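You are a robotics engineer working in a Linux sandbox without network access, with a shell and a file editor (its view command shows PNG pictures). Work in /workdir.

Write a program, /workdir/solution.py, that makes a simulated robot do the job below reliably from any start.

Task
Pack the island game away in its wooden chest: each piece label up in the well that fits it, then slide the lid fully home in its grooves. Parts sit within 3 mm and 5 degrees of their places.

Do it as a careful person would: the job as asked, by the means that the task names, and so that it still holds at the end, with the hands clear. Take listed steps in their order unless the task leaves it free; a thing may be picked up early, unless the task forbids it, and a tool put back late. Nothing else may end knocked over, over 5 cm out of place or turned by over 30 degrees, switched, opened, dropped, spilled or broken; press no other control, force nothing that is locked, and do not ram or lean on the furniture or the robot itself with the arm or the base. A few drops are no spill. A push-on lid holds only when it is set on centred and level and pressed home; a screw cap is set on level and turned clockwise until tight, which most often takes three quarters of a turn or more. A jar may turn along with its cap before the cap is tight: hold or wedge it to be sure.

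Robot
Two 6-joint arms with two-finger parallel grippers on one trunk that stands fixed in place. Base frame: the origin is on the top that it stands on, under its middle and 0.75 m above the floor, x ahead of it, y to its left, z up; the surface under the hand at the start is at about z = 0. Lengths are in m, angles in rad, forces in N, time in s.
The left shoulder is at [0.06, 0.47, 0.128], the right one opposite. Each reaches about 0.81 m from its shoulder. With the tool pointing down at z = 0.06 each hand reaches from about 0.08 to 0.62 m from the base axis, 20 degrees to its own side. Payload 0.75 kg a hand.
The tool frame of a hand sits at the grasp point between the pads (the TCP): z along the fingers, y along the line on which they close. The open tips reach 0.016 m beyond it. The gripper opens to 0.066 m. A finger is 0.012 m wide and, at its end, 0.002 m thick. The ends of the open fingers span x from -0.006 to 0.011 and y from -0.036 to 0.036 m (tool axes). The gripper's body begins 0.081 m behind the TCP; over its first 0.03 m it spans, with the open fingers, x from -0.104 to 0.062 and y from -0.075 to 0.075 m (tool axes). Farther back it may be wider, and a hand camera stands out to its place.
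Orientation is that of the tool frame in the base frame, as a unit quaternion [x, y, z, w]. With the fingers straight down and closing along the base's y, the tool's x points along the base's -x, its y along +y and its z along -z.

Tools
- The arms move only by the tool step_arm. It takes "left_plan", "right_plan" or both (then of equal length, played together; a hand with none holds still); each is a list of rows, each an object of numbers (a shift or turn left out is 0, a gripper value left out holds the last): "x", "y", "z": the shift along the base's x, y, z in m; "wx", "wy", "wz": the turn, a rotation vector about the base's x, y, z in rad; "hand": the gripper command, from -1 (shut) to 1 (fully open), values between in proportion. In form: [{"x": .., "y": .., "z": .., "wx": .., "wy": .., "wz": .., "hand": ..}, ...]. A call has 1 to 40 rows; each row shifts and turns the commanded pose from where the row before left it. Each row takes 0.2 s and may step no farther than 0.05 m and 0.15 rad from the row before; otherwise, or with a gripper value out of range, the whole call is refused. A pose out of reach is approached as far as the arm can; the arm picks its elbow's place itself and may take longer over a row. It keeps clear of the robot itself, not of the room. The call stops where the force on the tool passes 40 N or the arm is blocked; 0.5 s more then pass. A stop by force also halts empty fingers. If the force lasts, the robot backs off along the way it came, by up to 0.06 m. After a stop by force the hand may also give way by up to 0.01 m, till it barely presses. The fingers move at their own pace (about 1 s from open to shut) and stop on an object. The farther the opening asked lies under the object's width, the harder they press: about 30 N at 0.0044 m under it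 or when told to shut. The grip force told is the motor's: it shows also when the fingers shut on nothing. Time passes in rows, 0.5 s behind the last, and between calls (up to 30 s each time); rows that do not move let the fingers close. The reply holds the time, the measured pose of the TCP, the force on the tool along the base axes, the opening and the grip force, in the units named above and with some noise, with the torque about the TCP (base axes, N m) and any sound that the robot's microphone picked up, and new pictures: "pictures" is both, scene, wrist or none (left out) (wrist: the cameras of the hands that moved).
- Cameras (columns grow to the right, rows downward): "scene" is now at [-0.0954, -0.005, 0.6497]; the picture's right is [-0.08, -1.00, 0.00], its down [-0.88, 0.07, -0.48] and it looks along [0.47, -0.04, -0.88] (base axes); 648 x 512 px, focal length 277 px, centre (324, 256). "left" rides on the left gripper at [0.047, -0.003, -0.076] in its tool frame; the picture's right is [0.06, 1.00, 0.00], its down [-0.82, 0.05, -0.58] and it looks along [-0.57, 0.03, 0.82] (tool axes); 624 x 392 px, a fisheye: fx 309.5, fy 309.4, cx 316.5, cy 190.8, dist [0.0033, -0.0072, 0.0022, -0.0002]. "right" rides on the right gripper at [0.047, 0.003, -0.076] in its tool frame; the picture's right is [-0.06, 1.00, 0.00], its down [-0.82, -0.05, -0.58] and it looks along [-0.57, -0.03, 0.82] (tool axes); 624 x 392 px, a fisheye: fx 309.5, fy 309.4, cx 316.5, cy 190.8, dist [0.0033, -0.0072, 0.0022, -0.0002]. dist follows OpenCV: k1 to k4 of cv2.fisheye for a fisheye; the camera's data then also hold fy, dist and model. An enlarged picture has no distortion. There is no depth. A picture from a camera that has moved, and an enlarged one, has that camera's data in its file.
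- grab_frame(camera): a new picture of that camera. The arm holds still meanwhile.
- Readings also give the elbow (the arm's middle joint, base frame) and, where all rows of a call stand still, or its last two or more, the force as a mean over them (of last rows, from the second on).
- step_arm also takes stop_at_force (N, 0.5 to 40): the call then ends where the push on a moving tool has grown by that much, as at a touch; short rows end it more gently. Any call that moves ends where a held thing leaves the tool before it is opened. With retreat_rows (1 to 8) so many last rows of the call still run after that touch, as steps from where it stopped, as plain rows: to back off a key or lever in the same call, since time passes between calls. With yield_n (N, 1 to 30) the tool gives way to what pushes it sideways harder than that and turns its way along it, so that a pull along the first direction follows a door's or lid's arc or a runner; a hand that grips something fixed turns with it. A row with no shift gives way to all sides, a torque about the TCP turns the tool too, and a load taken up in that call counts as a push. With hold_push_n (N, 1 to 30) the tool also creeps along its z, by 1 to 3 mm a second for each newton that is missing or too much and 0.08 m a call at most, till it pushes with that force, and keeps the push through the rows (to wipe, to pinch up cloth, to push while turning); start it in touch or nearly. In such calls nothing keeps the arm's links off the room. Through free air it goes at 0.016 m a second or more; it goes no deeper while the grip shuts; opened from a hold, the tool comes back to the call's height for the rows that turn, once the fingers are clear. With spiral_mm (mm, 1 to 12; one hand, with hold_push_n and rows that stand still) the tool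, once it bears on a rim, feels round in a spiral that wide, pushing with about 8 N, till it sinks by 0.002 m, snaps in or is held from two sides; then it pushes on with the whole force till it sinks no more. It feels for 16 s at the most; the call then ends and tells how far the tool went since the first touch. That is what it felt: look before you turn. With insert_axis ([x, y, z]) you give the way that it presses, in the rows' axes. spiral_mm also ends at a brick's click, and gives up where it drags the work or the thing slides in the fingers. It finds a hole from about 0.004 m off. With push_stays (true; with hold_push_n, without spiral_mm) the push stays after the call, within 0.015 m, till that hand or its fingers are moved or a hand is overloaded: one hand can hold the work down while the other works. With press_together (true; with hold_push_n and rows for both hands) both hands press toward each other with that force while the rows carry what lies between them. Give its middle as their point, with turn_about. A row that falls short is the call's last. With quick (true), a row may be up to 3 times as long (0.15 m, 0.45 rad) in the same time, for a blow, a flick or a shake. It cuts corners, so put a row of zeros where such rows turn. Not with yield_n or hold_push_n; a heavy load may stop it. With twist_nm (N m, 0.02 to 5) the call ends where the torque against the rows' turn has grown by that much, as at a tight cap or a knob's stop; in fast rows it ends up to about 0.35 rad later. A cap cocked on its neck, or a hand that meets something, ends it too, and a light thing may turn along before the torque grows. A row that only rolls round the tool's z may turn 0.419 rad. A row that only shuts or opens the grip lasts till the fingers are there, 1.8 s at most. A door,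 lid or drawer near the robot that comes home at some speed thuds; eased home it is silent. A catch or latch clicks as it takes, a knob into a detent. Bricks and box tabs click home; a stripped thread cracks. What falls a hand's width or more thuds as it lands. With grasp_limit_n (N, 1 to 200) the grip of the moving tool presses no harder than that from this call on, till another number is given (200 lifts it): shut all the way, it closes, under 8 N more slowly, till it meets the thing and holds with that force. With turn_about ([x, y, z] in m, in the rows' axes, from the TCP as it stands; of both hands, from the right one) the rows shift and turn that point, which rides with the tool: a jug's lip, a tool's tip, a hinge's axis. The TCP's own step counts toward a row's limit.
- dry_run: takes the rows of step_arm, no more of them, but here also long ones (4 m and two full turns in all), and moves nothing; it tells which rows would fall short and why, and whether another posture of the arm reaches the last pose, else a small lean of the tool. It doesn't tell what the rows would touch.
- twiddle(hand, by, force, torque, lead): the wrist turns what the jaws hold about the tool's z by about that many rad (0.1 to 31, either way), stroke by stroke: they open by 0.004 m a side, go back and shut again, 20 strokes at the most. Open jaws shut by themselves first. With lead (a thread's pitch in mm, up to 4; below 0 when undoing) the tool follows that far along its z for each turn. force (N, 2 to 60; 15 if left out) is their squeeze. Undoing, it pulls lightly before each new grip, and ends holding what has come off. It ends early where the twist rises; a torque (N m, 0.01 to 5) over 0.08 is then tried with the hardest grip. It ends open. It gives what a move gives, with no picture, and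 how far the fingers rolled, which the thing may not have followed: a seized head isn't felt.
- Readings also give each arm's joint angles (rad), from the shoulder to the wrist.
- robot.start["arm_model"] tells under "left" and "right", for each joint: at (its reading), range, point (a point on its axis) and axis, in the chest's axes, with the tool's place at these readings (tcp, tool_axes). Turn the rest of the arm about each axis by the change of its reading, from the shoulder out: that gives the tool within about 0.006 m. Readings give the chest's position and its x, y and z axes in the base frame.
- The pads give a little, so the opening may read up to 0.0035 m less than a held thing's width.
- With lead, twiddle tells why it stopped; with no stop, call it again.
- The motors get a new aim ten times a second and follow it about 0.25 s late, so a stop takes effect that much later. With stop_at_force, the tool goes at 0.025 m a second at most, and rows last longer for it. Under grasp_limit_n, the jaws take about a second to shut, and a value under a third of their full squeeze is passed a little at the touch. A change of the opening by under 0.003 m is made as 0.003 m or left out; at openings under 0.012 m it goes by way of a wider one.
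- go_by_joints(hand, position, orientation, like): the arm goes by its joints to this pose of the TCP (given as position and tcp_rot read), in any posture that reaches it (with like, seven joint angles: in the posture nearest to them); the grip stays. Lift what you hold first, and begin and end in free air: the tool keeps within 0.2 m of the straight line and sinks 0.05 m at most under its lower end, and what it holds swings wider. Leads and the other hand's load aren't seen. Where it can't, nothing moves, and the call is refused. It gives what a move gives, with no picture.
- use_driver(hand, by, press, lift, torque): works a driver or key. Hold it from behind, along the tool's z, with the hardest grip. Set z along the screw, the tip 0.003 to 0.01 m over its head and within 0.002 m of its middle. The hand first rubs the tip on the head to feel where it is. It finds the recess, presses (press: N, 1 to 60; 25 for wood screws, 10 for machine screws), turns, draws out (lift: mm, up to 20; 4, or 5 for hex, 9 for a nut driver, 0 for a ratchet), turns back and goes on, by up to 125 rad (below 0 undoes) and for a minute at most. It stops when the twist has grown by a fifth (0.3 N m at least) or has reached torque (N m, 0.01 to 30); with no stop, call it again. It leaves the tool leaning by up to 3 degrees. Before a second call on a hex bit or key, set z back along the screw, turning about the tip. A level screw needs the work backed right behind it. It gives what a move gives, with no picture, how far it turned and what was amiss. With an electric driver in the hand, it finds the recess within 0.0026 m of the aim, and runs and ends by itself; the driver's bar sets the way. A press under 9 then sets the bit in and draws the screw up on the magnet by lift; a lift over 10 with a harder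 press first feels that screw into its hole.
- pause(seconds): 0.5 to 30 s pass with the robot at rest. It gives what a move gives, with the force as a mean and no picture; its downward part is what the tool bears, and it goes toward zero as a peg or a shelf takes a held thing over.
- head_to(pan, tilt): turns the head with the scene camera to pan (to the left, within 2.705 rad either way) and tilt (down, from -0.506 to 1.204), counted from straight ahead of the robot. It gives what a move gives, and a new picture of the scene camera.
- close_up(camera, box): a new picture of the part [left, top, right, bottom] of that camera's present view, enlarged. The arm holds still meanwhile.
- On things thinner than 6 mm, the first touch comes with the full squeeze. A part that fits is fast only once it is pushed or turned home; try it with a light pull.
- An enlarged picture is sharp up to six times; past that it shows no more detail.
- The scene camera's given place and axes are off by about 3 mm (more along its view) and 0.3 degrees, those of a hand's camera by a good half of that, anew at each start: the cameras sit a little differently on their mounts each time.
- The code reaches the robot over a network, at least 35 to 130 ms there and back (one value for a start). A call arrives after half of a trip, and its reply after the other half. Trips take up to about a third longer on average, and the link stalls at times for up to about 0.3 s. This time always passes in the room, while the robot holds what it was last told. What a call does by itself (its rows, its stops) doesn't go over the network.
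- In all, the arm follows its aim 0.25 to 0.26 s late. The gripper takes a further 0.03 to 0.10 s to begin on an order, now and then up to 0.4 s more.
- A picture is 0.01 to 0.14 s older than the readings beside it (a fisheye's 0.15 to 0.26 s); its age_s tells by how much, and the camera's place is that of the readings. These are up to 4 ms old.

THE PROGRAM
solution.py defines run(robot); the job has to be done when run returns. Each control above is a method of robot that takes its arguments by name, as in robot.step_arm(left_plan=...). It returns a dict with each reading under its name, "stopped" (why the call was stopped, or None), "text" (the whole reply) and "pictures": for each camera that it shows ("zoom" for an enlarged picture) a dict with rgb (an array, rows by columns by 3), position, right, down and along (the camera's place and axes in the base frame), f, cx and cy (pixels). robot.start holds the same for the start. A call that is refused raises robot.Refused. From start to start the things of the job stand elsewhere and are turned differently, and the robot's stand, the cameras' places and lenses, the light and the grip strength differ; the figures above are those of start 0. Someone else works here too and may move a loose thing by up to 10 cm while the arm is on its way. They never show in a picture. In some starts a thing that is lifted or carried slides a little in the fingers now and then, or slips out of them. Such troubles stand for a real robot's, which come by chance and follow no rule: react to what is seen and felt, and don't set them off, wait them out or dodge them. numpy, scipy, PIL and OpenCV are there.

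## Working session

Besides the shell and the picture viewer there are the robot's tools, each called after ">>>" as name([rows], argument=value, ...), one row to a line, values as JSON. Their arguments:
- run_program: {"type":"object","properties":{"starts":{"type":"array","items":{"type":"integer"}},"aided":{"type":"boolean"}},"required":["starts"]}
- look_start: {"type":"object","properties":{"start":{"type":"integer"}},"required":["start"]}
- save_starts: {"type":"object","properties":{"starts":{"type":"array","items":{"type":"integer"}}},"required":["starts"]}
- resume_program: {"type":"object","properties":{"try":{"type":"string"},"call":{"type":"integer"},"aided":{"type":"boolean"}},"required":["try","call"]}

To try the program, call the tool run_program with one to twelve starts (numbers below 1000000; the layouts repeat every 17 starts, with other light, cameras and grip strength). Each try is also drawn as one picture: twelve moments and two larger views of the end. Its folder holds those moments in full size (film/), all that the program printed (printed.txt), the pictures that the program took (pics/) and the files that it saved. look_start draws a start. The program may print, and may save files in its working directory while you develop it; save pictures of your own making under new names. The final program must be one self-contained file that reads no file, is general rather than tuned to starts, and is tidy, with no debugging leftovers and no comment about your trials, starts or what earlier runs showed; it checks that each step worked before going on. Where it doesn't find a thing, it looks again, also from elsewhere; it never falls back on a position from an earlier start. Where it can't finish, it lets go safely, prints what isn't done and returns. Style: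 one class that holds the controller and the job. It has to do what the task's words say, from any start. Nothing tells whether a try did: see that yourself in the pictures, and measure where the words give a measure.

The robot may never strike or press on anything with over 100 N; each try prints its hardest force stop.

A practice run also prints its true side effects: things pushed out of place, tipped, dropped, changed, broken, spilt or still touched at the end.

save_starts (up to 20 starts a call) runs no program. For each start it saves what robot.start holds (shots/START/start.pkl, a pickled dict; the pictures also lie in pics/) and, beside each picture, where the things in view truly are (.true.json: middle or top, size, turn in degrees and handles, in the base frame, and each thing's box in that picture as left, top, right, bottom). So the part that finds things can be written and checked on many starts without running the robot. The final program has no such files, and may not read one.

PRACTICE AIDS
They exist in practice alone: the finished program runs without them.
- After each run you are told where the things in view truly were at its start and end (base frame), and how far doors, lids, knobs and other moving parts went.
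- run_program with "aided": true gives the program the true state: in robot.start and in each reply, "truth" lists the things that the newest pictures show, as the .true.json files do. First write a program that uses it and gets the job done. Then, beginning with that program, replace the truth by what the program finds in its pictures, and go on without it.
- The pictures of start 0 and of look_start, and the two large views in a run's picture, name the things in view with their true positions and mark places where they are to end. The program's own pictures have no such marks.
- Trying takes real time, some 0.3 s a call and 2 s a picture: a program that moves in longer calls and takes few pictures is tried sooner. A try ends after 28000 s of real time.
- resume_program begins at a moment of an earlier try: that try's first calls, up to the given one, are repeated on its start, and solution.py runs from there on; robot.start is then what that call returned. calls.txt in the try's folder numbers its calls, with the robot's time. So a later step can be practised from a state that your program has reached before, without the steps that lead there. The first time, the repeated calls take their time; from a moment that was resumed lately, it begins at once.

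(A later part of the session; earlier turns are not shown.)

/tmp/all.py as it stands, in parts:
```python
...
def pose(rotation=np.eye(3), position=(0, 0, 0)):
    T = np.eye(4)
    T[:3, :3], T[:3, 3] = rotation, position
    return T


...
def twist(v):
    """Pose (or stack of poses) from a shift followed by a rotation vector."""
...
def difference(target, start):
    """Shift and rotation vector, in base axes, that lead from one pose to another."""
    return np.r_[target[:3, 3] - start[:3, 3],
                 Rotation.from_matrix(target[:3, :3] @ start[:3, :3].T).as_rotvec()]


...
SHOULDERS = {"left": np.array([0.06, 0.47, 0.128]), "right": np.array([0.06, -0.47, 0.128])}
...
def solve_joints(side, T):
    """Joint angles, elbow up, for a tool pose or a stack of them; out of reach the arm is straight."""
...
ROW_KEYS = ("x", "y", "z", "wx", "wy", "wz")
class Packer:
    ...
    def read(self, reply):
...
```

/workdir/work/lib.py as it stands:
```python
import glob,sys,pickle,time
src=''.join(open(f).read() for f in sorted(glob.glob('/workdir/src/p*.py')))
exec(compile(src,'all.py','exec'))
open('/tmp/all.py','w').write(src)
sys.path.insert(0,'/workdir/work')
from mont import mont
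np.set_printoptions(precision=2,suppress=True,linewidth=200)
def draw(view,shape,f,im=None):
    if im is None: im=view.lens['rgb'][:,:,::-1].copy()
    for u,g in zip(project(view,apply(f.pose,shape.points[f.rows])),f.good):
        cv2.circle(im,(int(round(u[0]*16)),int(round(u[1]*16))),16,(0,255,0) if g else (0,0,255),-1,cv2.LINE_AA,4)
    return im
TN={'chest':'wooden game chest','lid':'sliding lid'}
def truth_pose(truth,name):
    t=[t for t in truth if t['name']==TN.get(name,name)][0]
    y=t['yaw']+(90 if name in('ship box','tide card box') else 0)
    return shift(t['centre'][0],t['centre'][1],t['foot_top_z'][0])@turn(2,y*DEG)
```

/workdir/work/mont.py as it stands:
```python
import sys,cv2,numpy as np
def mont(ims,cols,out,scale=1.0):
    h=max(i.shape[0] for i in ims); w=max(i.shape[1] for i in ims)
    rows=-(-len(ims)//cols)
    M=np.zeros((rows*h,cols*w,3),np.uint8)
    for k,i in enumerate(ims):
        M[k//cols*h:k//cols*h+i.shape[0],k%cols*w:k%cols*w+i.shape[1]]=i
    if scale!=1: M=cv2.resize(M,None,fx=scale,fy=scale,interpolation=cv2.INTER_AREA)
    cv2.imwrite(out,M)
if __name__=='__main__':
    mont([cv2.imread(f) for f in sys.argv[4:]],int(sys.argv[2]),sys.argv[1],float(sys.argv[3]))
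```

```bash
cd /workdir && ls runs runs/008_start0 | head -40; sed -n 1,140p runs/008_start0/printed.txt | cut -c1-170 | grep -v "see head" | head -120
```

```text
runs:
002_start1
003_start0
004_start0
005_start1
006_start1
007_start17
007_start19
007_start21
007_start24
007_start26
007_start27
007_start28
007_start29
007_start31
007_start32
007_start43
007_start56
008_start0

runs/008_start0:
calls.txt
film
film.png
log.pkl
pics
printed.txt
solution.py
v010.jpg
v011.jpg
v012.jpg
v015.jpg
v016.jpg
v022.jpg
v026.jpg
v027.jpg
v034.jpg
v040.jpg
v046.jpg
v052.jpg
#0 t0 SURVEY ['chest', 'lid', 'ship box', 'pawn box', 'coin tin', 'map tile box', 'dice cup', 'tide card box', 'sand timer']
#10 t32   see left chest  OK sup 0.76 con 0.42 n481 surp 0 inn [-13.1   4.5  -4.5] [ 1.8  2.1 -2.5] vs truth [9.3 7.2 0. ] tilt 0
#10 t32 PICK ship box left lean -0 w 36 cost 0.4 onward 1.9 q [-0.5  0.1  2.1 -0.   1.   1.3]
#11 t37   see left ship box  OK sup 0.95 con 0.69 n108 surp 3 inn [-6.7 -8.   1.3] [-0.7  0.2 -0.5] vs truth [10.2 10.9 -1.7] tilt 0
#12 t39   see left ship box  OK sup 0.96 con 0.69 n108 surp 1 inn [0.5 0.1 0.7] [ 0.  -0.1 -0. ] vs truth [10.2 10.9 -1.8] tilt 0
#14 t42   held gap 34.8 force 12.9 grip err [-0.3 -2.2  1.4  0.1 -0.1 -0.2]
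#14 t42 INSERT ship box release 2 q [-1.1  0.6  1.3 -0.   1.3 -1. ]
#15 t48   see left ship box held OK sup 0.92 con 0.66 n96 surp 0 inn [ 1.1 -0.8  0.4] [ 0.4 -0.1  0. ] vs truth [13.6  8.9 -1.6] tilt 2
#15 t48   see left chest  OK sup 0.76 con 0.41 n303 surp 0 inn [ 4.7  2.7 -2.6] [ 0.5 -0.3  0.6] vs truth [9.6 6.8 0. ] tilt 0
#16 t51   see left ship box held OK sup 0.79 con 0.54 n93 surp 5 inn [-0.1 -0.5  0. ] [-0.4  0.1  0. ] vs truth [10.1  7.6  0.3] tilt 1
#16 t51   see left chest  OK sup 0.70 con 0.41 n258 surp 0 inn [-0.1 -0.  -0.2] [ 0.1 -0.1  0.2] vs truth [9.6 6.7 0. ] tilt 0
#16 t51   misfit off 2.45 h 18.5 tilt 0.5 xy 2.44 -0.42 yaw 0.03
#22 t62   see left ship box held OK sup 0.78 con 0.54 n92 surp 3 inn [-0.4 -0.2  0.3] [-0.5  0.2  0.1] vs truth [10.1  6.9 -0.1] tilt 0
#22 t62   see left chest  OK sup 0.72 con 0.39 n271 surp 0 inn [-0.2  0.1  0.4] [ 0.1 -0.   0. ] vs truth [9.6 6.7 0. ] tilt 0
#22 t62   misfit off 1.74 h 18.7 tilt 0.3 xy -1.73 1.28 yaw 0.03
#26 t68   see left ship box held OK sup 0.77 con 0.53 n92 surp 5 inn [-0.4 -0.4  0.2] [-0.7  0.3 -0. ] vs truth [10.4  7.2 -0.2] tilt 0
#26 t68   see left chest  OK sup 0.72 con 0.42 n262 surp 0 inn [-0.  -0.1  0.3] [ 0. -0.  0.] vs truth [9.6 6.5 0. ] tilt 0
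#26 t68   misfit off 0.38 h 17.7 tilt 0.4 xy 0.23 -0.37 yaw 0.01
#27 t71   see left ship box held OK sup 0.89 con 0.56 n80 surp 7 inn [ 0.4 -0.   0. ] [ 0.1 -0.4  0. ] vs truth [10.1  6.9 -0. ] tilt 0
#27 t71   see left chest  OK sup 0.72 con 0.40 n247 surp 0 inn [-0.  -0.1  0. ] [0. 0. 0.] vs truth [9.6 7.5 0. ] tilt 0
#27 t71   misfit off 1.02 h 4.9 tilt 0.2 xy -0.62 1.00 yaw -0.04
#34 t83   see left ship box held OK sup 0.82 con 0.55 n92 surp 3 inn [-0.3 -0.2  0.2] [-0.2  0.  -0. ] vs truth [10.5  7.2 -0.3] tilt 0
#34 t83   see left chest  OK sup 0.66 con 0.36 n296 surp 40 inn [-1.7  3.   0.1] [0. 0. 0.] vs truth [9.9 7.5 0.1] tilt 0
#34 t83   misfit off 3.69 h 19.6 tilt 0.4 xy -2.86 3.67 yaw -0.03
#40 t94   see left ship box held OK sup 0.83 con 0.55 n93 surp 2 inn [-0.1 -0.1 -0.2] [-0.1  0.  -0. ] vs truth [10.   7.3 -0. ] tilt 1
#40 t94   see left chest  OK sup 0.73 con 0.41 n270 surp 0 inn [ 0.  -0.  -0.1] [0.1 0.  0. ] vs truth [9.9 7.4 0.1] tilt 0
#40 t94   misfit off 1.84 h 17.9 tilt 0.8 xy -0.18 1.76 yaw 0.16
#46 t104   see left ship box held OK sup 0.77 con 0.53 n92 surp 2 inn [0.1 0.  0.1] [-0.  -0.1 -0.1] vs truth [ 9.7  6.8 -0.4] tilt 0
#46 t104   see left chest  OK sup 0.72 con 0.42 n259 surp 0 inn [ 0.1 -0.2 -0.1] [0. 0. 0.] vs truth [10.   7.3  0.1] tilt 0
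#46 t104   misfit off 1.34 h 16.4 tilt 0.4 xy 1.12 -1.22 yaw 0.25
#52 t115   see left ship box held OK sup 0.73 con 0.52 n93 surp 8 inn [0.4 0.  0. ] [-0.1 -0.2 -0.1] vs truth [9.8 7.2 0. ] tilt 1
#52 t115   see left chest  OK sup 0.72 con 0.42 n245 surp 1 inn [ 0.1 -0.1  0.3] [ 0. -0.  0.] vs truth [10.   7.2  0.1] tilt 0
#52 t115   misfit off 2.84 h 13.7 tilt 0.8 xy 1.41 -2.83 yaw 0.02
#58 t125   see left ship box held OK sup 0.80 con 0.55 n92 surp 6 inn [-0.1  0.4 -0.1] [ 0.2 -0.2 -0. ] vs truth [10.   6.9 -0.1] tilt 1
#58 t125   see left chest  OK sup 0.72 con 0.42 n268 surp 3 inn [-0.3  0.8 -0.1] [0. 0. 0.] vs truth [9.9 6.5 0.1] tilt 0
#58 t125   misfit off 2.45 h 20.0 tilt 0.4 xy -0.33 2.34 yaw 0.25
#64 t136   see left ship box held OK sup 0.83 con 0.53 n93 surp 3 inn [ 0.2 -0.2 -0.1] [-0.3 -0.1  0.1] vs truth [ 9.8  6.9 -0.4] tilt 0
#64 t136   see left chest  OK sup 0.72 con 0.41 n269 surp 0 inn [ 0.1 -0.   0. ] [-0. -0.  0.] vs truth [10.   6.5  0.1] tilt 0
the ship box doesn't go into its well
#64 t136 INSERT ship box release 2 q [-1.1  0.6  1.3 -0.   1.3 -1. ]
#65 t139   see left ship box held OK sup 0.90 con 0.68 n92 surp 8 inn [0.1 0.3 0.3] [ 0.2 -0.1  0.1] vs truth [ 9.7  6.1 -0.6] tilt 1
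#65 t139   see left chest  OK sup 0.77 con 0.41 n288 surp 0 inn [-0.3 -0.3  0.1] [-0.1  0.  -0. ] vs truth [9.9 6.5 0.1] tilt 0
#66 t142   see left ship box held OK sup 0.86 con 0.57 n93 surp 2 inn [ 0.1 -0.2 -0.1] [-0.2 -0.   0. ] vs truth [10.4  7.4  0.4] tilt 1
#66 t142   see left chest  OK sup 0.74 con 0.43 n269 surp 0 inn [ 0.2  0.3 -0.1] [ 0. -0.  0.] vs truth [10.   6.5  0.1] tilt 0
#66 t142   misfit off 0.31 h 26.3 tilt 1.0 xy 0.31 -0.13 yaw -0.00
#67 t145   see left ship box held OK sup 0.82 con 0.54 n79 surp 16 inn [ 0.7  0.5 -0.3] [ 0.5 -0.8  0.2] vs truth [10.3  7.4 -0.2] tilt 2
#67 t145   see left chest  OK sup 0.70 con 0.40 n247 surp 0 inn [0.1 0.2 0.2] [ 0. -0.  0.] vs truth [10.1  6.6  0.1] tilt 0
#67 t145   misfit off 0.87 h 4.6 tilt 1.8 xy 0.08 0.83 yaw 0.08
#74 t157   see left ship box held OK sup 0.78 con 0.55 n92 surp 5 inn [-0.5 -0.5  0.2] [-0.5  0.4 -0.2] vs truth [ 9.6  6.4 -0.5] tilt 1
#74 t157   see left chest  OK sup 0.71 con 0.37 n306 surp 63 inn [-3.2  3.3 -0. ] [-0.  0.  0.] vs truth [9.9 6.9 0.1] tilt 0
#74 t157   misfit off 4.89 h 19.4 tilt 0.2 xy -1.85 4.82 yaw 0.14
#80 t168   see left ship box held OK sup 0.74 con 0.52 n92 surp 5 inn [-0.4 -0.1  0.3] [ 0.2  0.  -0.1] vs truth [10.3  7.  -0.1] tilt 1
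#80 t168   see left chest  OK sup 0.72 con 0.41 n259 surp 0 inn [-0.2 -0.   0.3] [-0. -0. -0.] vs truth [9.8 6.9 0.2] tilt 0
#80 t168   misfit off 1.99 h 14.7 tilt 0.7 xy 0.53 -1.98 yaw -0.02
#86 t178   see left ship box held OK sup 0.85 con 0.54 n92 surp 0 inn [ 0.1 -0.  -0. ] [-0.1 -0.1 -0. ] vs truth [9.9 7.1 0. ] tilt 1
#86 t178   see left chest  OK sup 0.72 con 0.42 n271 surp 0 inn [ 0.2  0.2 -0. ] [ 0. -0.  0.] vs truth [9.9 7.  0.2] tilt 0
#86 t178   misfit off 1.49 h 17.8 tilt 0.3 xy -0.14 1.42 yaw -0.15
#92 t189   see left ship box held OK sup 0.79 con 0.54 n93 surp 4 inn [ 0.4 -0.1 -0.4] [-0.  -0.1  0. ] vs truth [9.6 6.4 0. ] tilt 1
#92 t189   see left chest  OK sup 0.72 con 0.41 n269 surp 0 inn [ 0.3  0.1 -0.2] [-0. -0.  0.] vs truth [10.   7.1  0.1] tilt 0
#92 t189   misfit off 1.27 h 17.9 tilt 0.1 xy 1.22 1.09 yaw -0.16
#98 t200   see left ship box held OK sup 0.78 con 0.54 n92 surp 13 inn [0.4 0.4 0.1] [ 0.3 -0.8  0.1] vs truth [10.   7.2 -0.3] tilt 0
#98 t200   see left chest  OK sup 0.74 con 0.42 n266 surp 0 inn [-0.2  0.1  0. ] [ 0.  0. -0.] vs truth [10.   7.1  0.2] tilt 0
#98 t200   misfit off 0.66 h 17.6 tilt 0.9 xy -0.63 0.16 yaw 0.06
#99 t202   see left ship box held OK sup 0.86 con 0.58 n81 surp 1 inn [-0.1 -0.2 -0. ] [ 0.   0.2 -0.1] vs truth [ 9.9  7.2 -0.5] tilt 1
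#99 t202   see left chest  OK sup 0.62 con 0.36 n289 surp 4 inn [-0.  -0.8  0.1] [-0. -0.  0.] vs truth [10.   6.5  0.1] tilt 0
#99 t202   misfit off 1.56 h 5.2 tilt 0.9 xy -1.54 0.54 yaw -0.05
#106 t214   see left ship box held OK sup 0.79 con 0.53 n92 surp 1 inn [-0.2  0.   0.3] [-0.1  0.3  0.1] vs truth [10.   6.6 -0.8] tilt 1
#106 t214   see left chest  OK sup 0.65 con 0.34 n304 surp 9 inn [-0.6  1.5  0. ] [ 0.  -0.   0.1] vs truth [10.9  6.1  0.1] tilt 0
#106 t214   misfit off 0.45 h 14.4 tilt 0.7 xy 0.43 -0.45 yaw -0.01
#107 t217   see left ship box held OK sup 0.85 con 0.59 n79 surp 3 inn [-0.2 -0.2  0. ] [ 0.  -0.1  0. ] vs truth [10.9  6.2 -0.2] tilt 2
#107 t217   see left chest  OK sup 0.72 con 0.41 n259 surp 0 inn [-0.2  0.2  0.4] [-0.  -0.   0.1] vs truth [10.8  6.2  0.2] tilt 0
#107 t217   misfit off 0.72 h 6.6 tilt 1.4 xy -0.48 0.70 yaw -0.04
#114 t229   see left ship box held OK sup 0.78 con 0.52 n93 surp 8 inn [-0.2 -0.6 -0. ] [-0.5  0.3  0. ] vs truth [10.5  6.2  0. ] tilt 1
#114 t229   see left chest  OK sup 0.75 con 0.38 n308 surp 10 inn [-0.9  1.5  0.1] [-0.   0.   0.2] vs truth [11.3  5.   0.2] tilt 0
#114 t229   misfit off 0.54 h 15.2 tilt 0.1 xy -0.53 0.37 yaw 0.03
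#115 t232   see left ship box held OK sup 0.81 con 0.56 n79 surp 12 inn [ 0.5  0.5 -0.4] [ 0.5 -1.   0.3] vs truth [10.   5.7  0.3] tilt 1
#115 t232   see left chest  OK sup 0.76 con 0.37 n294 surp 6 inn [-0.2 -0.6  0.6] [-0.1 -0.   0.2] vs truth [10.3  6.5  0.1] tilt 0
#115 t232   misfit off 1.21 h 3.9 tilt 0.4 xy -1.18 1.07 yaw 0.08
#117 t236   see left chest  OK sup 0.74 con 0.39 n371 surp 4 inn [-0.8  0.8  0.2] [-0.1  0.   0.2] vs truth [10.1  4.8  0.1] tilt 0
#117 t236   see left ship box  OK sup 0.92 con 0.66 n93 surp 0 inn [ 0.3 -0.3 -0.3] [-0.1  0.1 -0. ] vs truth [10.3  5.5 -0.1] tilt 0
#117 t236   DONE ship box [-0.5  0.6 -0.1  0.  -0.1 -0. ]
#117 t236 PICK pawn box left lean 10 w 40 cost 0.5 onward 0.3 q [-1.   0.1  2.2  0.1  0.8 -0.7]
#118 t240   see left pawn box  OK sup 0.94 con 0.68 n92 surp 1 inn [-1.7 -2.4  0.7] [-0.2 -0.2 -0.3] vs truth [ 9.6  8.4 -1.8] tilt 0
#119 t242   see left pawn box  OK sup 0.88 con 0.69 n92 surp 1 inn [0.1 0.2 0.3] [-0.  -0.   0.1] vs truth [ 9.6  8.4 -1.7] tilt 0
#121 t246   held gap 38.8 force 13.4 grip err [-0.6  0.   1.9 -0.4  0.   0.4]
#121 t246 INSERT pawn box release 0 q [-1.2  0.8  0.9  0.1  1.4 -1.2]
#122 t251   see left pawn box held OK sup 0.93 con 0.65 n67 surp 1 inn [1.1 2.2 0.2] [ 0.3 -0.5 -0.5] vs truth [14.5  6.5 -1.1] tilt 1
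#122 t251   see left chest  OK sup 0.80 con 0.38 n233 surp 0 inn [ 3.3  2.  -0.6] [0.2 0.  0.3] vs truth [10.6  4.6  0.1] tilt 0
#123 t254   see left pawn box held OK sup 0.92 con 0.61 n56 surp 3 inn [ 0.   0.3 -0.1] [0.3 0.1 0.2] vs truth [11.8  4.9 -1.1] tilt 1
#123 t254   see left chest  OK sup 0.76 con 0.36 n252 surp 1 inn [-0.1  0.5  0.1] [-0. -0. -0.] vs truth [10.6  4.8  0.1] tilt 0
#123 t254   misfit off 3.77 h 12.8 tilt 0.6 xy 3.71 -0.44 yaw 0.15
#129 t264   see left pawn box held OK sup 0.89 con 0.62 n67 surp 21 inn [0.5 0.4 0.1] [ 0.6 -0.3  0.3] vs truth [12.5  4.8 -0.6] tilt 0
#129 t264   see left chest  OK sup 0.79 con 0.37 n248 surp 1 inn [ 0.2 -0.3  0.1] [ 0. -0.  0.] vs truth [10.7  4.6  0.1] tilt 0
#129 t264   misfit off 3.06 h 14.3 tilt 0.3 xy 0.14 -2.89 yaw 0.47
#135 t275   see left pawn box held OK sup 0.90 con 0.63 n66 surp 1 inn [-0.   0.  -0.1] [-0.3 -0.   0. ] vs truth [12.5  4.7 -1.4] tilt 1
#135 t275   see left chest  OK sup 0.81 con 0.37 n245 surp 1 inn [-0.3  0.3 -0.1] [ 0.   0.  -0.1] vs truth [11.6  4.8  0.1] tilt 0
#135 t275   misfit off 1.17 h 18.7 tilt 0.3 xy -0.38 -1.16 yaw -0.02
#141 t285   see left pawn box held OK sup 0.89 con 0.64 n67 surp 8 inn [-0.1 -0.3  0.1] [ 0.2 -0.2  0.2] vs truth [12.6  4.9 -1. ] tilt 1
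#141 t285   see left chest  OK sup 0.77 con 0.38 n242 surp 0 inn [-0.1  0.1 -0.1] [ 0.  -0.  -0.1] vs truth [11.6  4.8  0.1] tilt 0
#141 t285   misfit off 2.38 h 20.0 tilt 0.7 xy -2.37 -0.43 yaw -0.02
#147 t295   see left pawn box held OK sup 0.89 con 0.63 n67 surp 3 inn [-0.3  0.1  0.1] [ 0.2  0.2 -0.1] vs truth [12.5  4.6 -0.6] tilt 1
#147 t295   see left chest  OK sup 0.79 con 0.37 n243 surp 0 inn [-0.  -0.1  0.1] [-0.  0. -0.] vs truth [11.6  4.8  0.1] tilt 0
#147 t295   misfit off 2.07 h 21.3 tilt 0.2 xy -1.44 -2.06 yaw -0.05
#153 t306   see left pawn box held OK sup 0.85 con 0.63 n67 surp 61 inn [-0.8 -0.2  0.5] [-0.3  2.2 -0.2] vs truth [12.2  4.5 -1.1] tilt 3
#153 t306   see left chest  OK sup 0.73 con 0.37 n243 surp 0 inn [ 0.2 -0.1  0.1] [-0. -0. -0.] vs truth [11.7  4.8  0.1] tilt 0
#153 t306   misfit off 2.21 h 14.8 tilt 2.5 xy 0.46 2.08 yaw -0.30
#159 t316   see left pawn box held OK sup 0.82 con 0.66 n68 surp 1290 inn [-3.4  0.1 -4.2] [ 0.5  8.2 -0.2] vs truth [12.8  5.4 -1.5] tilt 8
#159 t316   see left chest  OK sup 0.77 con 0.38 n246 surp 0 inn [ 0.2  0.1 -0.3] [ 0. -0. -0.] vs truth [11.7  4.8  0.1] tilt 0
#159 t316   misfit off 4.27 h 15.8 tilt 7.8 xy -1.82 4.04 yaw -0.13
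#164 t325   see left pawn box held OK sup 0.86 con 0.60 n58 surp 9 inn [-0.2 -0.1 -0.3] [-0.2 -0.2 -0.2] vs truth [12.5  5.2 -1.4] tilt 0
#164 t325   see left chest  OK sup 0.71 con 0.39 n194 surp 1 inn [-0.3  0.4 -0.6] [ 0.1  0.  -0.1] vs truth [11.6  4.8  0.1] tilt 0
#164 t325   misfit off 0.44 h 16.1 tilt 0.1 xy -0.21 -0.35 yaw -0.25
#165 t328   see left pawn box held OK sup 0.86 con 0.59 n52 surp 9 inn [-0.   0.3 -0.5] [-0.   0.2  0. ] vs truth [12.9  4.9 -0.8] tilt 1
#165 t328   see left chest  OK sup 0.71 con 0.38 n193 surp 0 inn [ 0.3  0.1 -0.3] [ 0.  -0.  -0.1] vs truth [11.7  4.8  0.1] tilt 0
#165 t328   misfit off 1.46 h 6.3 tilt 0.6 xy -1.41 -0.39 yaw -0.13
#172 t340   see left pawn box held OK sup 0.86 con 0.59 n58 surp 1 inn [ 0.2  0.1 -0.2] [-0.  -0.3  0. ] vs truth [12.6  4.2 -0.3] tilt 0
#172 t340   see left chest  OK sup 0.75 con 0.39 n192 surp 1 inn [-0.   0.5  0. ] [ 0. -0. -0.] vs truth [11.7  4.   0.1] tilt 0
the pawn box doesn't go into its well
#172 t340 INSERT pawn box release 0 q [-1.3  0.8  1.   0.3  1.3 -1.3]
#173 t344   see left pawn box held OK sup 0.91 con 0.66 n69 surp 6 inn [0.3 0.  0. ] [ 0.1 -0.5 -0.1] vs truth [12.2  4.5 -0.6] tilt 0
```

```bash
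cd /workdir && cat > work/an8.py <<'E'
import sys
exec(open('/workdir/work/lib.py').read())
log=pickle.load(open('/workdir/runs/%s/log.pkl'%sys.argv[1],'rb'))
a,b=int(sys.argv[2]),int(sys.argv[3])
prev=None
for n,name,kw,r in log:
    if 'left_position' not in r: continue
    if a<=n<=b and name=='step_arm':
        side='left' if 'left_plan' in kw else 'right'
        rows=kw[side+'_plan']
        d=np.array([[row.get(k,0) for k in ROW_KEYS] for row in rows])
        P=lambda r: pose(Rotation.from_quat(r[side+'_tcp_rot']).as_matrix(),r[side+'_position'])
        q0,q1=solve_joints(side,P(prev)),solve_joints(side,P(r))
        dd=difference(P(r),P(prev))
        print('#%d'%n,side[0],'rows',len(rows),'cmd',d.sum(0)*1e3,'got',dd*1e3,'dq',(q1-q0)*1e3,'F',np.array(r[side+'_wrist_force']),'dt %.1f'%(r['t']-prev['t']))
    prev=r
E
python3 work/an8.py 008_start0 15 66 | sed 's/  */ /g'
```

```text
#15 l rows 28 cmd [ -46.8 -284.25 75.1 125.78 -43.95 1680.11] got [ -43.5 -282.5 72.3 130.54 -51.85 1679.24] dq [ -584.23 481.86 -1012.7 22.3 567.25 -2284.42] F [ 0.3 -0.5 1.1] dt 6.2
#16 l rows 8 cmd [ -3.02 2.47 -55.57 -45.33 -2.45 15.47] got [ -3.8 2.4 -54.3 -41.65 -1.15 16.93] dq [ 3.71 -1.57 186.45 -20.95 -221.96 -4.75] F [ 0.6 -2.3 1.6] dt 3.0
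#17 l rows 5 cmd [ 3.1 0.13 -1.55 2.78 -13.18 -1.58] got [ 2.2 -0.6 -2.5 3.55 -16.1 -2.2 ] dq [-3.07 4.9 -0.22 16.23 -9.54 -5.39] F [ 1. -1.6 1.8] dt 2.3
#18 l rows 6 cmd [-0.32 0.07 0.98 0. 0. 0. ] got [0.5 0.4 0.9 2.15 3.96 1.97] dq [ 2.24 1.36 -5.39 -2.45 7.85 0.87] F [ 1.6 -0.7 1.8] dt 1.9
#19 l rows 6 cmd [-0.69 -0.41 0.1 0. 0. 0. ] got [-0.6 0.3 -0.9 1.97 -0.02 -2.03] dq [-1.17 0.25 2.74 1.04 -1.27 0.58] F [ 1.1 -1. 1.6] dt 1.8
#20 l rows 6 cmd [-0.1 -0.78 1. 0. 0. 0. ] got [-1.3 -0.2 -0.2 0.03 -0.03 2. ] dq [-2.44 -1.4 3.15 -0.15 -1.8 -4.37] F [ 0.5 -1.9 1.6] dt 1.8
#21 l rows 6 cmd [ 1.21 -0.57 1.2 0. 0. 0. ] got [ 2.9 -1.9 3.4 -4.07 -1.94 0.09] dq [ 3.32 4.06 -19.05 -0.12 10.55 3.11] F [0.8 0. 1.1] dt 1.8
#22 l rows 1 cmd [0. 0. 0. 0. 0. 0.] got [-0.1 0.2 -0.4 0. 0. 0. ] dq [ 0.02 -0.38 2.06 -0.01 -1.67 0.05] F [0.7 0. 1.7] dt 0.8
#23 l rows 6 cmd [-1.67 1.31 -1.7 0. 0. 0. ] got [-3.2 1.9 -4.9 6.12 3.89 -0.1 ] dq [ -3.56 -0.95 18.93 -0.63 -10.8 -3.12] F [ 0.5 -2.5 0.2] dt 2.6
#24 l rows 6 cmd [ 1.66 -0.81 3.23 0. 0. 0. ] got [ 2.5 -0.4 4.2 0.04 -0.03 2. ] dq [ 3.98 1. -16.39 0.2 15.43 1.68] F [ 2.2 -1.3 1.1] dt 1.8
#25 l rows 6 cmd [-0.84 -0.4 -0.97 0. 0. 0. ] got [-0.9 -0.3 0.1 1.96 -0.02 -2.04] dq [-2.27 0.52 -1.22 1. 2.4 -0.55] F [ 1.7 -1.9 0.6] dt 1.8
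#26 l rows 1 cmd [0. 0. 0. 0. 0. 0.] got [-0.1 0.1 -0.3 0. 0. 0. ] dq [-0.08 -0.17 1.34 -0.01 -1.17 -0.06] F [ 0.8 -2.4 0.7] dt 0.8
#27 l rows 7 cmd [ 0.04 0.03 -16.73 0. 0. 0. ] got [ 0.6 -1.2 -12.8 -6.12 -3.89 0.09] dq [ -0.28 13.79 20.24 0.26 -41.27 0.14] F [0.5 0.3 1.1] dt 2.8
#28 l rows 5 cmd [-0.05 -0.03 20.08 0. 0. 0. ] got [-1.1 1.5 7.9 18.26 9.6 -0.21] dq [ -0.65 -0.66 -25.78 0.63 47.05 -1.3 ] F [ 2.9 -4.2 0.1] dt 2.3
#29 l rows 6 cmd [ -0.19 -1.03 4.24 -21.71 -1.14 3.78] got [ 2. -1.4 12.7 -42.33 -10.98 -1.33] dq [ 6.48 -35.86 17.57 -11.19 -23.8 11.44] F [-0.4 -0.4 1.3] dt 1.8
#30 l rows 5 cmd [-0.51 1.58 -8.42 25.52 0.87 -0.08] got [-2.4 -0.4 -7.1 24.01 -0.6 1.64] dq [ -9.41 19.18 -8.5 12.33 9.74 -14.68] F [ 0.5 -1.1 1.2] dt 1.6
#31 l rows 6 cmd [ 0.82 1.3 -1.37 0. 0. 0. ] got [ 0.6 2. -2.5 2.03 -0.02 -0.08] dq [ 2.57 -1.25 10.92 1.11 -7.88 2.43] F [ 2.1 -1. 0.9] dt 1.8
#32 l rows 6 cmd [ 0.22 -0.77 1.14 0. 0. 0. ] got [ 0. -0.5 1.4 2.05 1.95 -0. ] dq [-0.2 2. -8.3 -0.72 9.03 -0.09] F [ 0.6 -2.2 1.3] dt 1.9
#33 l rows 6 cmd [ 0.28 -0.35 -0.25 0. 0. 0. ] got [ 1.4 -1. 2.7 -4.12 -3.93 0.05] dq [ 0.9 -1.28 -7.31 1.53 3.08 0.38] F [ 0.7 -0.8 0.5] dt 1.8
#34 l rows 1 cmd [0. 0. 0. 0. 0. 0.] got [-0.1 0.1 -0.3 0.05 2. 0.03] dq [ 0.61 0.56 0.1 -1.75 0.36 1.07] F [ 1.1 -1.4 1.5] dt 0.7
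#35 l rows 6 cmd [-2.74 3.7 -2.55 0. 0. 0. ] got [-3. 4.1 -8.4 12.17 5.74 -0.15] dq [ -1.62 0.91 28.11 0.78 -15.61 -1.51] F [ 1.2 -3.1 1.1] dt 2.6
#36 l rows 6 cmd [ -0.42 -1.04 5.86 -15.04 5.34 2.67] got [ 0.3 -1. 9.3 -19.76 6.32 6.52] dq [ 5.71 -16.68 -3.57 -15.65 6.13 3.74] F [ 0.8 -1.8 0.4] dt 1.8
#37 l rows 6 cmd [ 0.38 0.83 -3.43 0. 0. 0. ] got [ 0.2 1.6 -3.5 0. 0. 0. ] dq [ 1.92 -0.77 13.54 -0.02 -12.72 2.27] F [ 1.5 -1.8 1.3] dt 1.8
#38 l rows 6 cmd [ 0.18 -0.77 0.07 0. 0. 0. ] got [ 0.2 -2.4 2.9 -6.16 -3.83 -3.91] dq [-2.19 -0.52 -9.39 0.42 2.7 1.52] F [ 2. -1. 1.9] dt 1.8
#39 l rows 6 cmd [-0.15 1.83 -2.86 0. 0. 0. ] got [ 0.1 0. -1.7 -0.01 -2.01 1.99] dq [-0.5 1.25 3.69 1.7 -6.01 -2.83] F [ 0.9 -0.6 1.3] dt 1.8
#40 l rows 1 cmd [0. 0. 0. 0. 0. 0.] got [-0.2 0.1 -0.3 0. 0. 0. ] dq [-0.25 -0.32 1.6 -0.02 -1.29 -0.22] F [ 0.4 -0.5 1.1] dt 0.9
#41 l rows 5 cmd [ 0.86 1.86 -0.85 16.74 -4.98 -1.48] got [ 0.1 2.2 -1.6 13.94 -4.32 1.72] dq [-1.88 2.23 1.79 10.86 5.91 -6.97] F [0.3 0.4 1.2] dt 2.3
#42 l rows 6 cmd [-0.38 -0.88 0.74 0. 0. 0. ] got [ 0.3 0.3 0.1 2. -0.04 -0.03] dq [ 0.41 0.7 -1.53 1.07 2.56 0.09] F [ 1.1 -1.2 1.9] dt 1.8
#43 l rows 6 cmd [-0.68 -1.25 0.64 0. 0. 0. ] got [-0.5 -1.6 3. 0. 0. 0. ] dq [ -2.43 0.81 -11.87 -0.06 11.03 -2.56] F [ 1.7 -1.4 1.4] dt 1.8
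#44 l rows 6 cmd [-0.18 0.35 -2.36 0. 0. 0. ] got [-1.3 1.1 -3.8 2. -0.04 -0.03] dq [ -1.61 -0.23 13.7 0.93 -11.77 -1.71] F [ 0.4 -1.3 1.2] dt 1.8
#45 l rows 6 cmd [ 1.12 -0.81 1.45 0. 0. 0. ] got [ 0.3 0. 1.2 2.07 1.99 -0.04] dq [ 0.82 1.15 -6.11 -0.7 7.75 0.98] F [ 1.2 -0.7 1.6] dt 1.9
#46 l rows 1 cmd [0. 0. 0. 0. 0. 0.] got [-0.2 0.2 -0.3 0. 0. 0. ] dq [-0.16 -0.62 2.13 -0.01 -1.51 -0.13] F [ 1.6 -1.6 1.3] dt 0.9
#47 l rows 5 cmd [ 0.24 -1.59 0.53 -8.6 7.49 -2.69] got [ 0.2 0.2 -1.2 -5.98 6.22 -5.8 ] dq [ 3.78 -0.4 4.93 -8.22 -6.52 12.18] F [-0.2 0.1 0.6] dt 2.4
#48 l rows 6 cmd [ 1.07 -1.28 1.75 0. 0. 0. ] got [ 3.3 -3.6 5.4 -4.01 -1.93 2.05] dq [ 2.39 7.75 -32.46 -0.15 20.27 -0.05] F [ 0.6 -0.5 1.4] dt 1.8
#49 l rows 6 cmd [-2.29 2.46 -3.67 0. 0. 0. ] got [-1.6 1.4 -5.4 -0.04 0.02 -2. ] dq [ -1.44 -1.3 21.07 -0.13 -19.78 1.02] F [ 0.6 -2.2 1.3] dt 1.8
#50 l rows 6 cmd [-0.7 1.06 1.73 0. 0. 0. ] got [-1. 1.6 -1.1 8.09 3.81 -0.11] dq [-0.44 0.93 2.47 0.66 5.51 -0.64] F [ 1.2 -1.3 0.1] dt 1.8
#51 l rows 6 cmd [ 0.42 -0.83 2.86 0. 0. 0. ] got [-0.6 1.5 0. 6.14 3.82 1.93] dq [ 0.59 -0.51 1.15 -0.39 6.55 -1.36] F [ 1.5 -2.9 1. ] dt 1.8
#52 l rows 1 cmd [0. 0. 0. 0. 0. 0.] got [-0.1 0.1 -0.2 0. 0. 0. ] dq [-0.08 -0.25 1.14 -0.01 -0.89 -0.06] F [ 0.9 -2.5 0.9] dt 0.8
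#53 l rows 6 cmd [ 1.99 -1.96 3.13 -8.12 -13.79 -1.01] got [ 2.5 -1. 5.4 -18.48 -15.54 -3.82] dq [ 1.51 -15.31 7.04 4.85 -15.37 4.18] F [ 0.6 -0.6 0.2] dt 2.5
#54 l rows 5 cmd [-2.43 -1.92 -2.17 5.24 11.03 5.28] got [-2.2 -5.5 3.6 -3.83 2.03 8.07] dq [ -7.66 7.6 -25.72 -4.16 15.49 -14.83] F [0.9 0.3 1.3] dt 1.7
#55 l rows 6 cmd [ 0.61 4.51 -5.83 0. 0. 0. ] got [ 0.5 6. -10.5 10.12 5.79 -0.12] dq [ 6.77 2.07 33.31 -0.05 -23.57 7.38] F [ 0.5 -3.9 2.6] dt 1.8
#56 l rows 6 cmd [ 0.29 -1.86 4.71 0. 0. 0. ] got [-0.6 -0.3 2.8 2.11 4. -0.03] dq [-0.36 -0.57 -8.66 -2.48 13.03 0.15] F [ 2.2 -2.4 0.4] dt 1.8
#57 l rows 6 cmd [ 1.02 -1.65 1.93 0. 0. 0. ] got [ 1.1 -3.4 5. -8.14 -5.87 0.13] dq [ -1.85 -0.19 -17.4 1.16 7.56 -2.5 ] F [ 1.7 -1.7 1.1] dt 1.8
#58 l rows 1 cmd [0. 0. 0. 0. 0. 0.] got [-0.2 0.2 -0.3 2. -0.04 -0.04] dq [-0.56 0.58 0.06 1.03 1.07 -0.84] F [ 1.4 -2. 0.2] dt 0.9
#59 l rows 5 cmd [ 0.57 2.62 -2.93 8.39 -2.86 -3.94] got [ -0.6 3.4 -3. 11.84 -0.12 -10.26] dq [-0.25 -0.83 12.12 6.46 -0.85 8.14] F [ 0.4 -2. 1.7] dt 2.3
#60 l rows 6 cmd [ 0.3 -1.52 0.05 0. 0. 0. ] got [ 2.5 -2.6 4. -6.12 -5.88 2.01] dq [ 1.01 2.14 -17.93 2.21 7.56 -1.74] F [ 0.7 -0.7 1.2] dt 1.8
#61 l rows 6 cmd [-2.39 1.32 -3.98 0. 0. 0. ] got [-3.1 1.2 -6.3 4.02 1.93 -2.03] dq [ -4.4 0.99 20.36 0.12 -16.93 -2.19] F [ 1.1 -2.3 1.1] dt 1.8
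#62 l rows 6 cmd [ 0.77 -0.03 2.34 0. 0. 0. ] got [0.9 1.5 0.8 2.14 3.92 2.03] dq [ 4.02 -1.29 -0.4 -2.36 5.5 2.64] F [ 1. -1.9 1.2] dt 1.9
#63 l rows 6 cmd [ 0. -1.61 1.55 0. 0. 0. ] got [-0.8 -3.5 4.3 -4.14 -3.87 -1.99] dq [ -5.37 0.87 -16.69 1.32 10.28 -3.92] F [ 0.8 -0.4 1.4] dt 1.8
#64 l rows 1 cmd [0. 0. 0. 0. 0. 0.] got [-0.2 0.1 -0.3 0. 0. 0. ] dq [-0.25 -0.33 1.62 -0.02 -1.29 -0.23] F [ 0.1 -1.6 1.4] dt 0.8
#65 l rows 10 cmd [ 3.17 1.76 56.58 -4.85 11.43 1.95] got [ 4.1 1. 50. 4.62 19.81 6.21] dq [ 14.18 -26.47 -124.65 -14.32 165. 7.64] F [ 1. -2.7 0.4] dt 3.4
#66 l rows 7 cmd [ -5.34 0.99 -52.31 -4.01 -19.37 -0.1 ] got [ -3.8 1.6 -43.2 -18.66 -27.61 0.07] dq [ -11.04 0.4 145.78 14.14 -176.21 -10.45] F [ 1.5 -0.5 0.5] dt 2.7
```

```bash
cd /workdir && cat > work/an9.py <<'E'
import sys
exec(open('/workdir/work/lib.py').read())
np.set_printoptions(precision=1,suppress=True,linewidth=200,formatter={'float':lambda v:'%6.1f'%v})
log=pickle.load(open('/workdir/runs/%s/log.pkl'%sys.argv[1],'rb'))
a,b=int(sys.argv[2]),int(sys.argv[3])
def P(r,side): return pose(Rotation.from_quat(r[side+'_tcp_rot']).as_matrix(),r[side+'_position'])
C={s:P(log[0][3],s) for s in SHOULDERS}
for n,name,kw,r in log:
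    if 'left_position' not in r or name!='step_arm': continue
    side='left' if 'left_plan' in kw else 'right'
    rows=kw[side+'_plan']
    d=np.array([[row.get(k,0) for k in ROW_KEYS] for row in rows])
    Q=[solve_joints(side,C[side])]
    for v in d:
        C[side]=pose(twist(v)[:3,:3]@C[side][:3,:3],C[side][:3,3]+v[:3]); Q.append(solve_joints(side,C[side]))
    Q=np.array(Q)
    # last monotone run per joint
    run=np.zeros(6)
    for j in range(6):
        for dq in np.diff(Q[:,j])[::-1]:
            if abs(dq)<1e-5: continue
            if run[j]*dq<0: break
            run[j]+=dq
    if a<=n<=b:
        q=solve_joints(side,P(r,side))
        print('#%3d'%n,side[0],'lag',(Q[-1]-q)*1e3,'run',run*1e3,'dx',difference(C[side],P(r,side))[:3]*1e3)
E
python3 work/an9.py 008_start0 1 70
```

```text
#  1 l lag [ -14.8   13.6   11.0   12.8  -11.8  -16.8] run [1482.8   30.5  671.6   -3.7 -324.8  872.8] dx [   1.3   -0.6   -6.8]
#  2 r lag [  13.9   17.1   23.0  -20.0  -29.4   17.9] run [   0.0   30.5 1215.5    2.7 -355.3 -962.5] dx [   1.2   -1.4  -11.3]
# 10 l lag [  -4.6  -17.6  -17.3   11.8    8.0   -4.0] run [-1702.6  -35.5   65.8   -0.0  -52.3  -11.1] dx [   0.5   -0.9   14.4]
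# 11 l lag [ -11.8   11.9    9.4   14.1  -34.2  -18.9] run [  -0.1   44.7 1087.7    0.1 -442.4 1310.5] dx [   2.6   -2.5   -6.8]
# 12 l lag [ -14.5   10.2   15.2   18.8  -38.0  -25.8] run [ -43.8   56.9   89.9   27.5 -165.5  -49.0] dx [   0.5   -1.9   -7.4]
# 13 l lag [  -6.6   16.0    6.4   15.8  -32.1  -13.7] run [   9.7   39.8   35.6   -9.5  -77.3   12.1] dx [   2.5   -0.7   -6.9]
# 14 l lag [  -6.9   12.2    6.9   16.1  -33.3  -15.8] run [   0.0    0.0    0.0    0.0    0.0    0.0] dx [   2.8   -0.9   -5.8]
# 15 l lag [  -3.0   20.6  -24.8   -1.3   16.8   -3.4] run [   0.0  650.9   51.5    0.1  -46.3 -2272.1] dx [  -0.5   -2.7   -3.0]
# 16 l lag [  -1.6   19.3  -18.7   -1.4    8.1   -0.4] run [ -14.0   61.8  192.6   -0.2 -230.7    1.4] dx [   0.2   -2.6   -4.3]
# 17 l lag [   1.9   18.2  -20.0   -4.3   11.4    3.6] run [ -14.0   45.5   50.5   -0.2  -58.0    0.6] dx [   1.1   -1.9   -3.3]
# 18 l lag [  -0.8   15.0  -14.8   -1.9    5.6    2.2] run [   0.1   28.4   54.3   -0.7  -82.7    1.0] dx [   0.3   -2.2   -3.3]
# 19 l lag [  -1.2   14.7  -17.9   -3.0    7.1    0.0] run [   0.1   28.4   54.3   -0.7  -82.7    1.0] dx [   0.2   -2.9   -2.3]
# 20 l lag [   0.3   17.3  -26.6   -2.9   13.3    3.4] run [   0.1   28.0   54.8   -0.7  -82.9    1.0] dx [   1.4   -3.5   -1.1]
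# 21 l lag [  -1.5   15.9  -16.4   -2.7    9.0    1.7] run [   0.1   27.4   55.6   -0.7  -83.1    1.0] dx [  -0.3   -2.2   -3.2]
# 22 l lag [  -1.5   16.3  -18.5   -2.7   10.7    1.7] run [   0.0    0.0    0.0    0.0    0.0    0.0] dx [  -0.2   -2.4   -2.8]
# 23 l lag [   0.4   12.0  -22.3   -2.2   11.6    3.4] run [   0.1   28.3   54.4   -0.7  -82.8    1.0] dx [   1.4   -2.9    0.4]
# 24 l lag [  -1.5   13.0  -20.6   -2.2    8.9    3.5] run [   0.1   27.1   56.2   -0.7  -83.4    1.0] dx [   0.5   -3.3   -0.6]
# 25 l lag [  -1.1   13.3  -17.5   -3.3    3.7    2.3] run [   0.1   27.4   55.7   -0.7  -83.2    1.0] dx [   0.6   -3.5   -1.7]
# 26 l lag [  -1.0   13.5  -18.8   -3.3    4.9    2.3] run [   0.0    0.0    0.0    0.0    0.0    0.0] dx [   0.7   -3.6   -1.4]
# 27 l lag [  -0.6   18.4  -13.7   -3.8    2.1    3.1] run [   0.1   18.7   25.3   -0.2  -44.0    0.9] dx [   0.1   -2.3   -5.3]
# 28 l lag [  -0.1   -3.1  -18.8   -4.1    8.1    3.3] run [   0.1   18.7   36.4   -0.2  -55.1    1.1] dx [   1.2   -3.9    6.9]
# 29 l lag [  -4.1   17.1  -24.0   -2.8   15.6   -6.6] run [ -14.1   42.1   55.9    1.1  -60.1    0.2] dx [  -1.0   -3.5   -1.6]
# 30 l lag [   1.4   17.2  -19.6   -3.3   13.3    0.8] run [ -13.9   19.3   50.7   11.9  -58.3  -11.3] dx [   0.9   -1.5   -2.9]
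# 31 l lag [   1.5   17.2  -23.7   -4.3   15.6    1.1] run [   0.1   28.2   54.5   -0.7  -82.8    0.9] dx [   1.1   -2.2   -1.8]
# 32 l lag [   1.3   16.8  -22.1   -3.5   11.7    0.8] run [   0.1   27.7   55.1   -0.6  -83.0    0.9] dx [   1.3   -2.5   -2.1]
# 33 l lag [   0.6   19.9  -17.2   -5.1    9.2    0.5] run [   0.1   27.7   55.1   -0.6  -82.9    0.9] dx [   0.2   -1.8   -5.0]
# 34 l lag [  -0.1   19.4  -17.3   -3.3    8.8   -0.5] run [   0.0    0.0    0.0    0.0    0.0    0.0] dx [   0.3   -1.9   -4.7]
# 35 l lag [   0.4    5.0  -12.8   -4.2    5.3    0.1] run [   0.1   29.3   53.1   -0.7  -82.5    0.9] dx [   0.6   -2.3    1.2]
# 36 l lag [  -2.3   10.2   -9.8   -0.9    0.7    0.1] run [ -14.1   44.3   52.7    0.9  -59.1    0.2] dx [  -0.2   -2.4   -2.3]
# 37 l lag [  -2.7   12.8  -14.6   -0.9    2.8   -0.4] run [   0.1   29.0   53.9   -0.8  -83.0    1.5] dx [   0.0   -3.1   -2.2]
# 38 l lag [  -1.0   15.9  -10.0   -1.3    2.3   -2.5] run [   0.1   28.8   54.0   -0.8  -83.0    1.5] dx [  -0.0   -1.5   -5.0]
# 39 l lag [   1.0   12.0    1.0   -3.0   -3.6    2.2] run [   0.1   29.9   52.6   -0.9  -82.6    1.5] dx [  -0.3    0.3   -6.2]
# 40 l lag [   1.3   12.3   -0.6   -3.0   -2.3    2.4] run [   0.0    0.0    0.0    0.0    0.0    0.0] dx [  -0.1    0.2   -5.9]
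# 41 l lag [   1.5   15.4   -8.6   -0.9    4.7    5.2] run [ -14.1   46.7   49.2   13.0  -57.9  -16.2] dx [   0.7   -0.1   -5.1]
# 42 l lag [  -0.5   16.0  -11.8   -2.0    5.7    3.6] run [   0.1   29.6   52.8   -0.7  -82.4    0.9] dx [   0.0   -1.3   -4.5]
# 43 l lag [  -0.4   17.1   -5.6   -2.1   -1.7    3.7] run [   0.1   29.3   53.1   -0.7  -82.5    0.9] dx [  -0.2   -1.0   -6.9]
# 44 l lag [   1.2   18.6  -13.3   -3.0    2.8    5.6] run [   0.1   30.0   52.0   -0.7  -82.1    0.9] dx [   1.0   -1.7   -5.4]
# 45 l lag [   1.6   20.2  -17.1   -2.3    2.2    5.6] run [   0.1   29.4   52.9   -0.7  -82.4    0.9] dx [   1.8   -2.5   -5.2]
# 46 l lag [   1.7   20.8  -19.2   -2.2    3.8    5.8] run [   0.0    0.0    0.0    0.0    0.0    0.0] dx [   2.0   -2.7   -4.9]
# 47 l lag [   1.0   23.3  -29.6   -4.9   10.0    2.4] run [ -14.0   45.8   50.1    0.8  -57.9    0.1] dx [   2.0   -4.5   -3.1]
# 48 l lag [  -0.7   19.5  -10.2   -4.7   -1.2    2.8] run [   0.1   28.3   54.4   -0.8  -82.9    1.4] dx [  -0.2   -2.2   -6.8]
# 49 l lag [  -0.9   13.2   -5.2   -4.8   -0.0    0.7] run [   0.1   29.9   52.2   -0.9  -82.2    1.4] dx [  -0.9   -1.1   -5.1]
# 50 l lag [  -0.6    5.9   -2.5   -5.4   -4.3    1.2] run [   0.1   29.7   52.7   -0.9  -82.5    1.4] dx [  -0.6   -1.7   -2.2]
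# 51 l lag [  -1.3    6.5  -13.9   -5.0   -0.8    2.2] run [   0.1   28.7   54.1   -0.8  -83.0    1.4] dx [   0.4   -4.0    0.6]
# 52 l lag [  -1.2    6.8  -15.0   -4.9    0.1    2.2] run [   0.0    0.0    0.0    0.0    0.0    0.0] dx [   0.5   -4.1    0.8]
# 53 l lag [  -4.4   18.3  -26.9   -1.5   10.2   -4.7] run [ -14.1   44.3   52.4    8.3  -58.8    0.1] dx [  -0.0   -5.1   -1.4]
# 54 l lag [   0.1   21.9  -12.8   -4.9    5.0    3.4] run [ -14.0   44.7   51.6    0.6  -58.4    0.1] dx [  -0.2   -1.5   -7.2]
# 55 l lag [  -1.3   13.4  -14.4   -4.7    3.5    2.0] run [   0.1   30.3   51.8   -0.8  -82.2    1.4] dx [  -0.1   -3.0   -2.5]
# 56 l lag [  -2.2   14.9  -23.9   -2.2    7.6    0.1] run [   0.1   28.7   54.1   -0.8  -82.9    1.4] dx [   0.8   -4.5   -0.6]
# 57 l lag [  -0.2   19.9  -21.7   -3.3   10.4    2.5] run [   0.1   27.8   55.3   -0.8  -83.2    1.4] dx [   0.7   -2.8   -3.7]
# 58 l lag [   0.4   19.3  -21.7   -4.3    9.3    3.3] run [   0.0    0.0    0.0    0.0    0.0    0.0] dx [   0.9   -3.0   -3.4]
# 59 l lag [   1.5   20.5  -24.1   -3.9    6.1   -1.7] run [ -14.0   45.4   50.8   -0.0  -58.2    0.1] dx [   2.1   -3.7   -3.3]
# 60 l lag [  -0.4   23.5  -15.4   -6.2    2.7   -1.0] run [   0.1   28.4   54.2   -0.7  -82.8    1.0] dx [  -0.1   -2.7   -7.3]
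# 61 l lag [   1.1   18.7  -15.3   -6.5    2.8   -1.3] run [   0.1   30.0   52.0   -0.7  -82.1    1.1] dx [   0.6   -2.6   -5.0]
# 62 l lag [  -1.6   18.8  -20.9   -4.0    4.5   -2.8] run [   0.1   29.2   53.1   -0.7  -82.5    1.1] dx [   0.5   -4.1   -3.4]
# 63 l lag [   2.2   21.3  -15.4   -5.4    2.2   -0.5] run [   0.1   28.6   54.0   -0.7  -82.7    1.1] dx [   1.3   -2.2   -6.2]
# 64 l lag [   2.5   21.6  -17.1   -5.4    3.5   -0.3] run [   0.0    0.0    0.0    0.0    0.0    0.0] dx [   1.5   -2.3   -5.9]
# 65 l lag [   0.3    2.5   -6.7   -2.3   -0.1    0.2] run [  -0.1   33.8   49.2    0.2  -45.0    8.1] dx [   0.5   -1.5    0.7]
# 66 l lag [  -2.9   22.5   -9.5   -2.6   -0.6   -2.2] run [ -14.3   61.8  142.9   -0.0 -176.7    0.2] dx [  -1.0   -2.1   -8.4]
# 67 l lag [  -0.9   31.1  -10.7   -3.0   -0.7    0.2] run [   0.2   30.1   36.7   -0.3  -66.8    1.3] dx [  -0.5   -1.1  -12.3]
# 68 l lag [  -0.2    7.0  -17.2   -4.7    3.0    0.9] run [   0.1   20.9   33.5   -0.2  -54.4    1.1] dx [   1.0   -3.9    1.4]
# 69 l lag [  -0.4   15.1  -10.1   -7.5    3.1    0.4] run [   0.0   44.1   52.9   -0.2  -59.1    4.1] dx [  -0.8   -1.9   -4.6]
# 70 l lag [   1.4   23.0  -13.9   -6.1    1.2    4.1] run [   0.0   46.0   50.1   -1.5  -58.3    4.0] dx [   0.6   -2.2   -7.4]
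```

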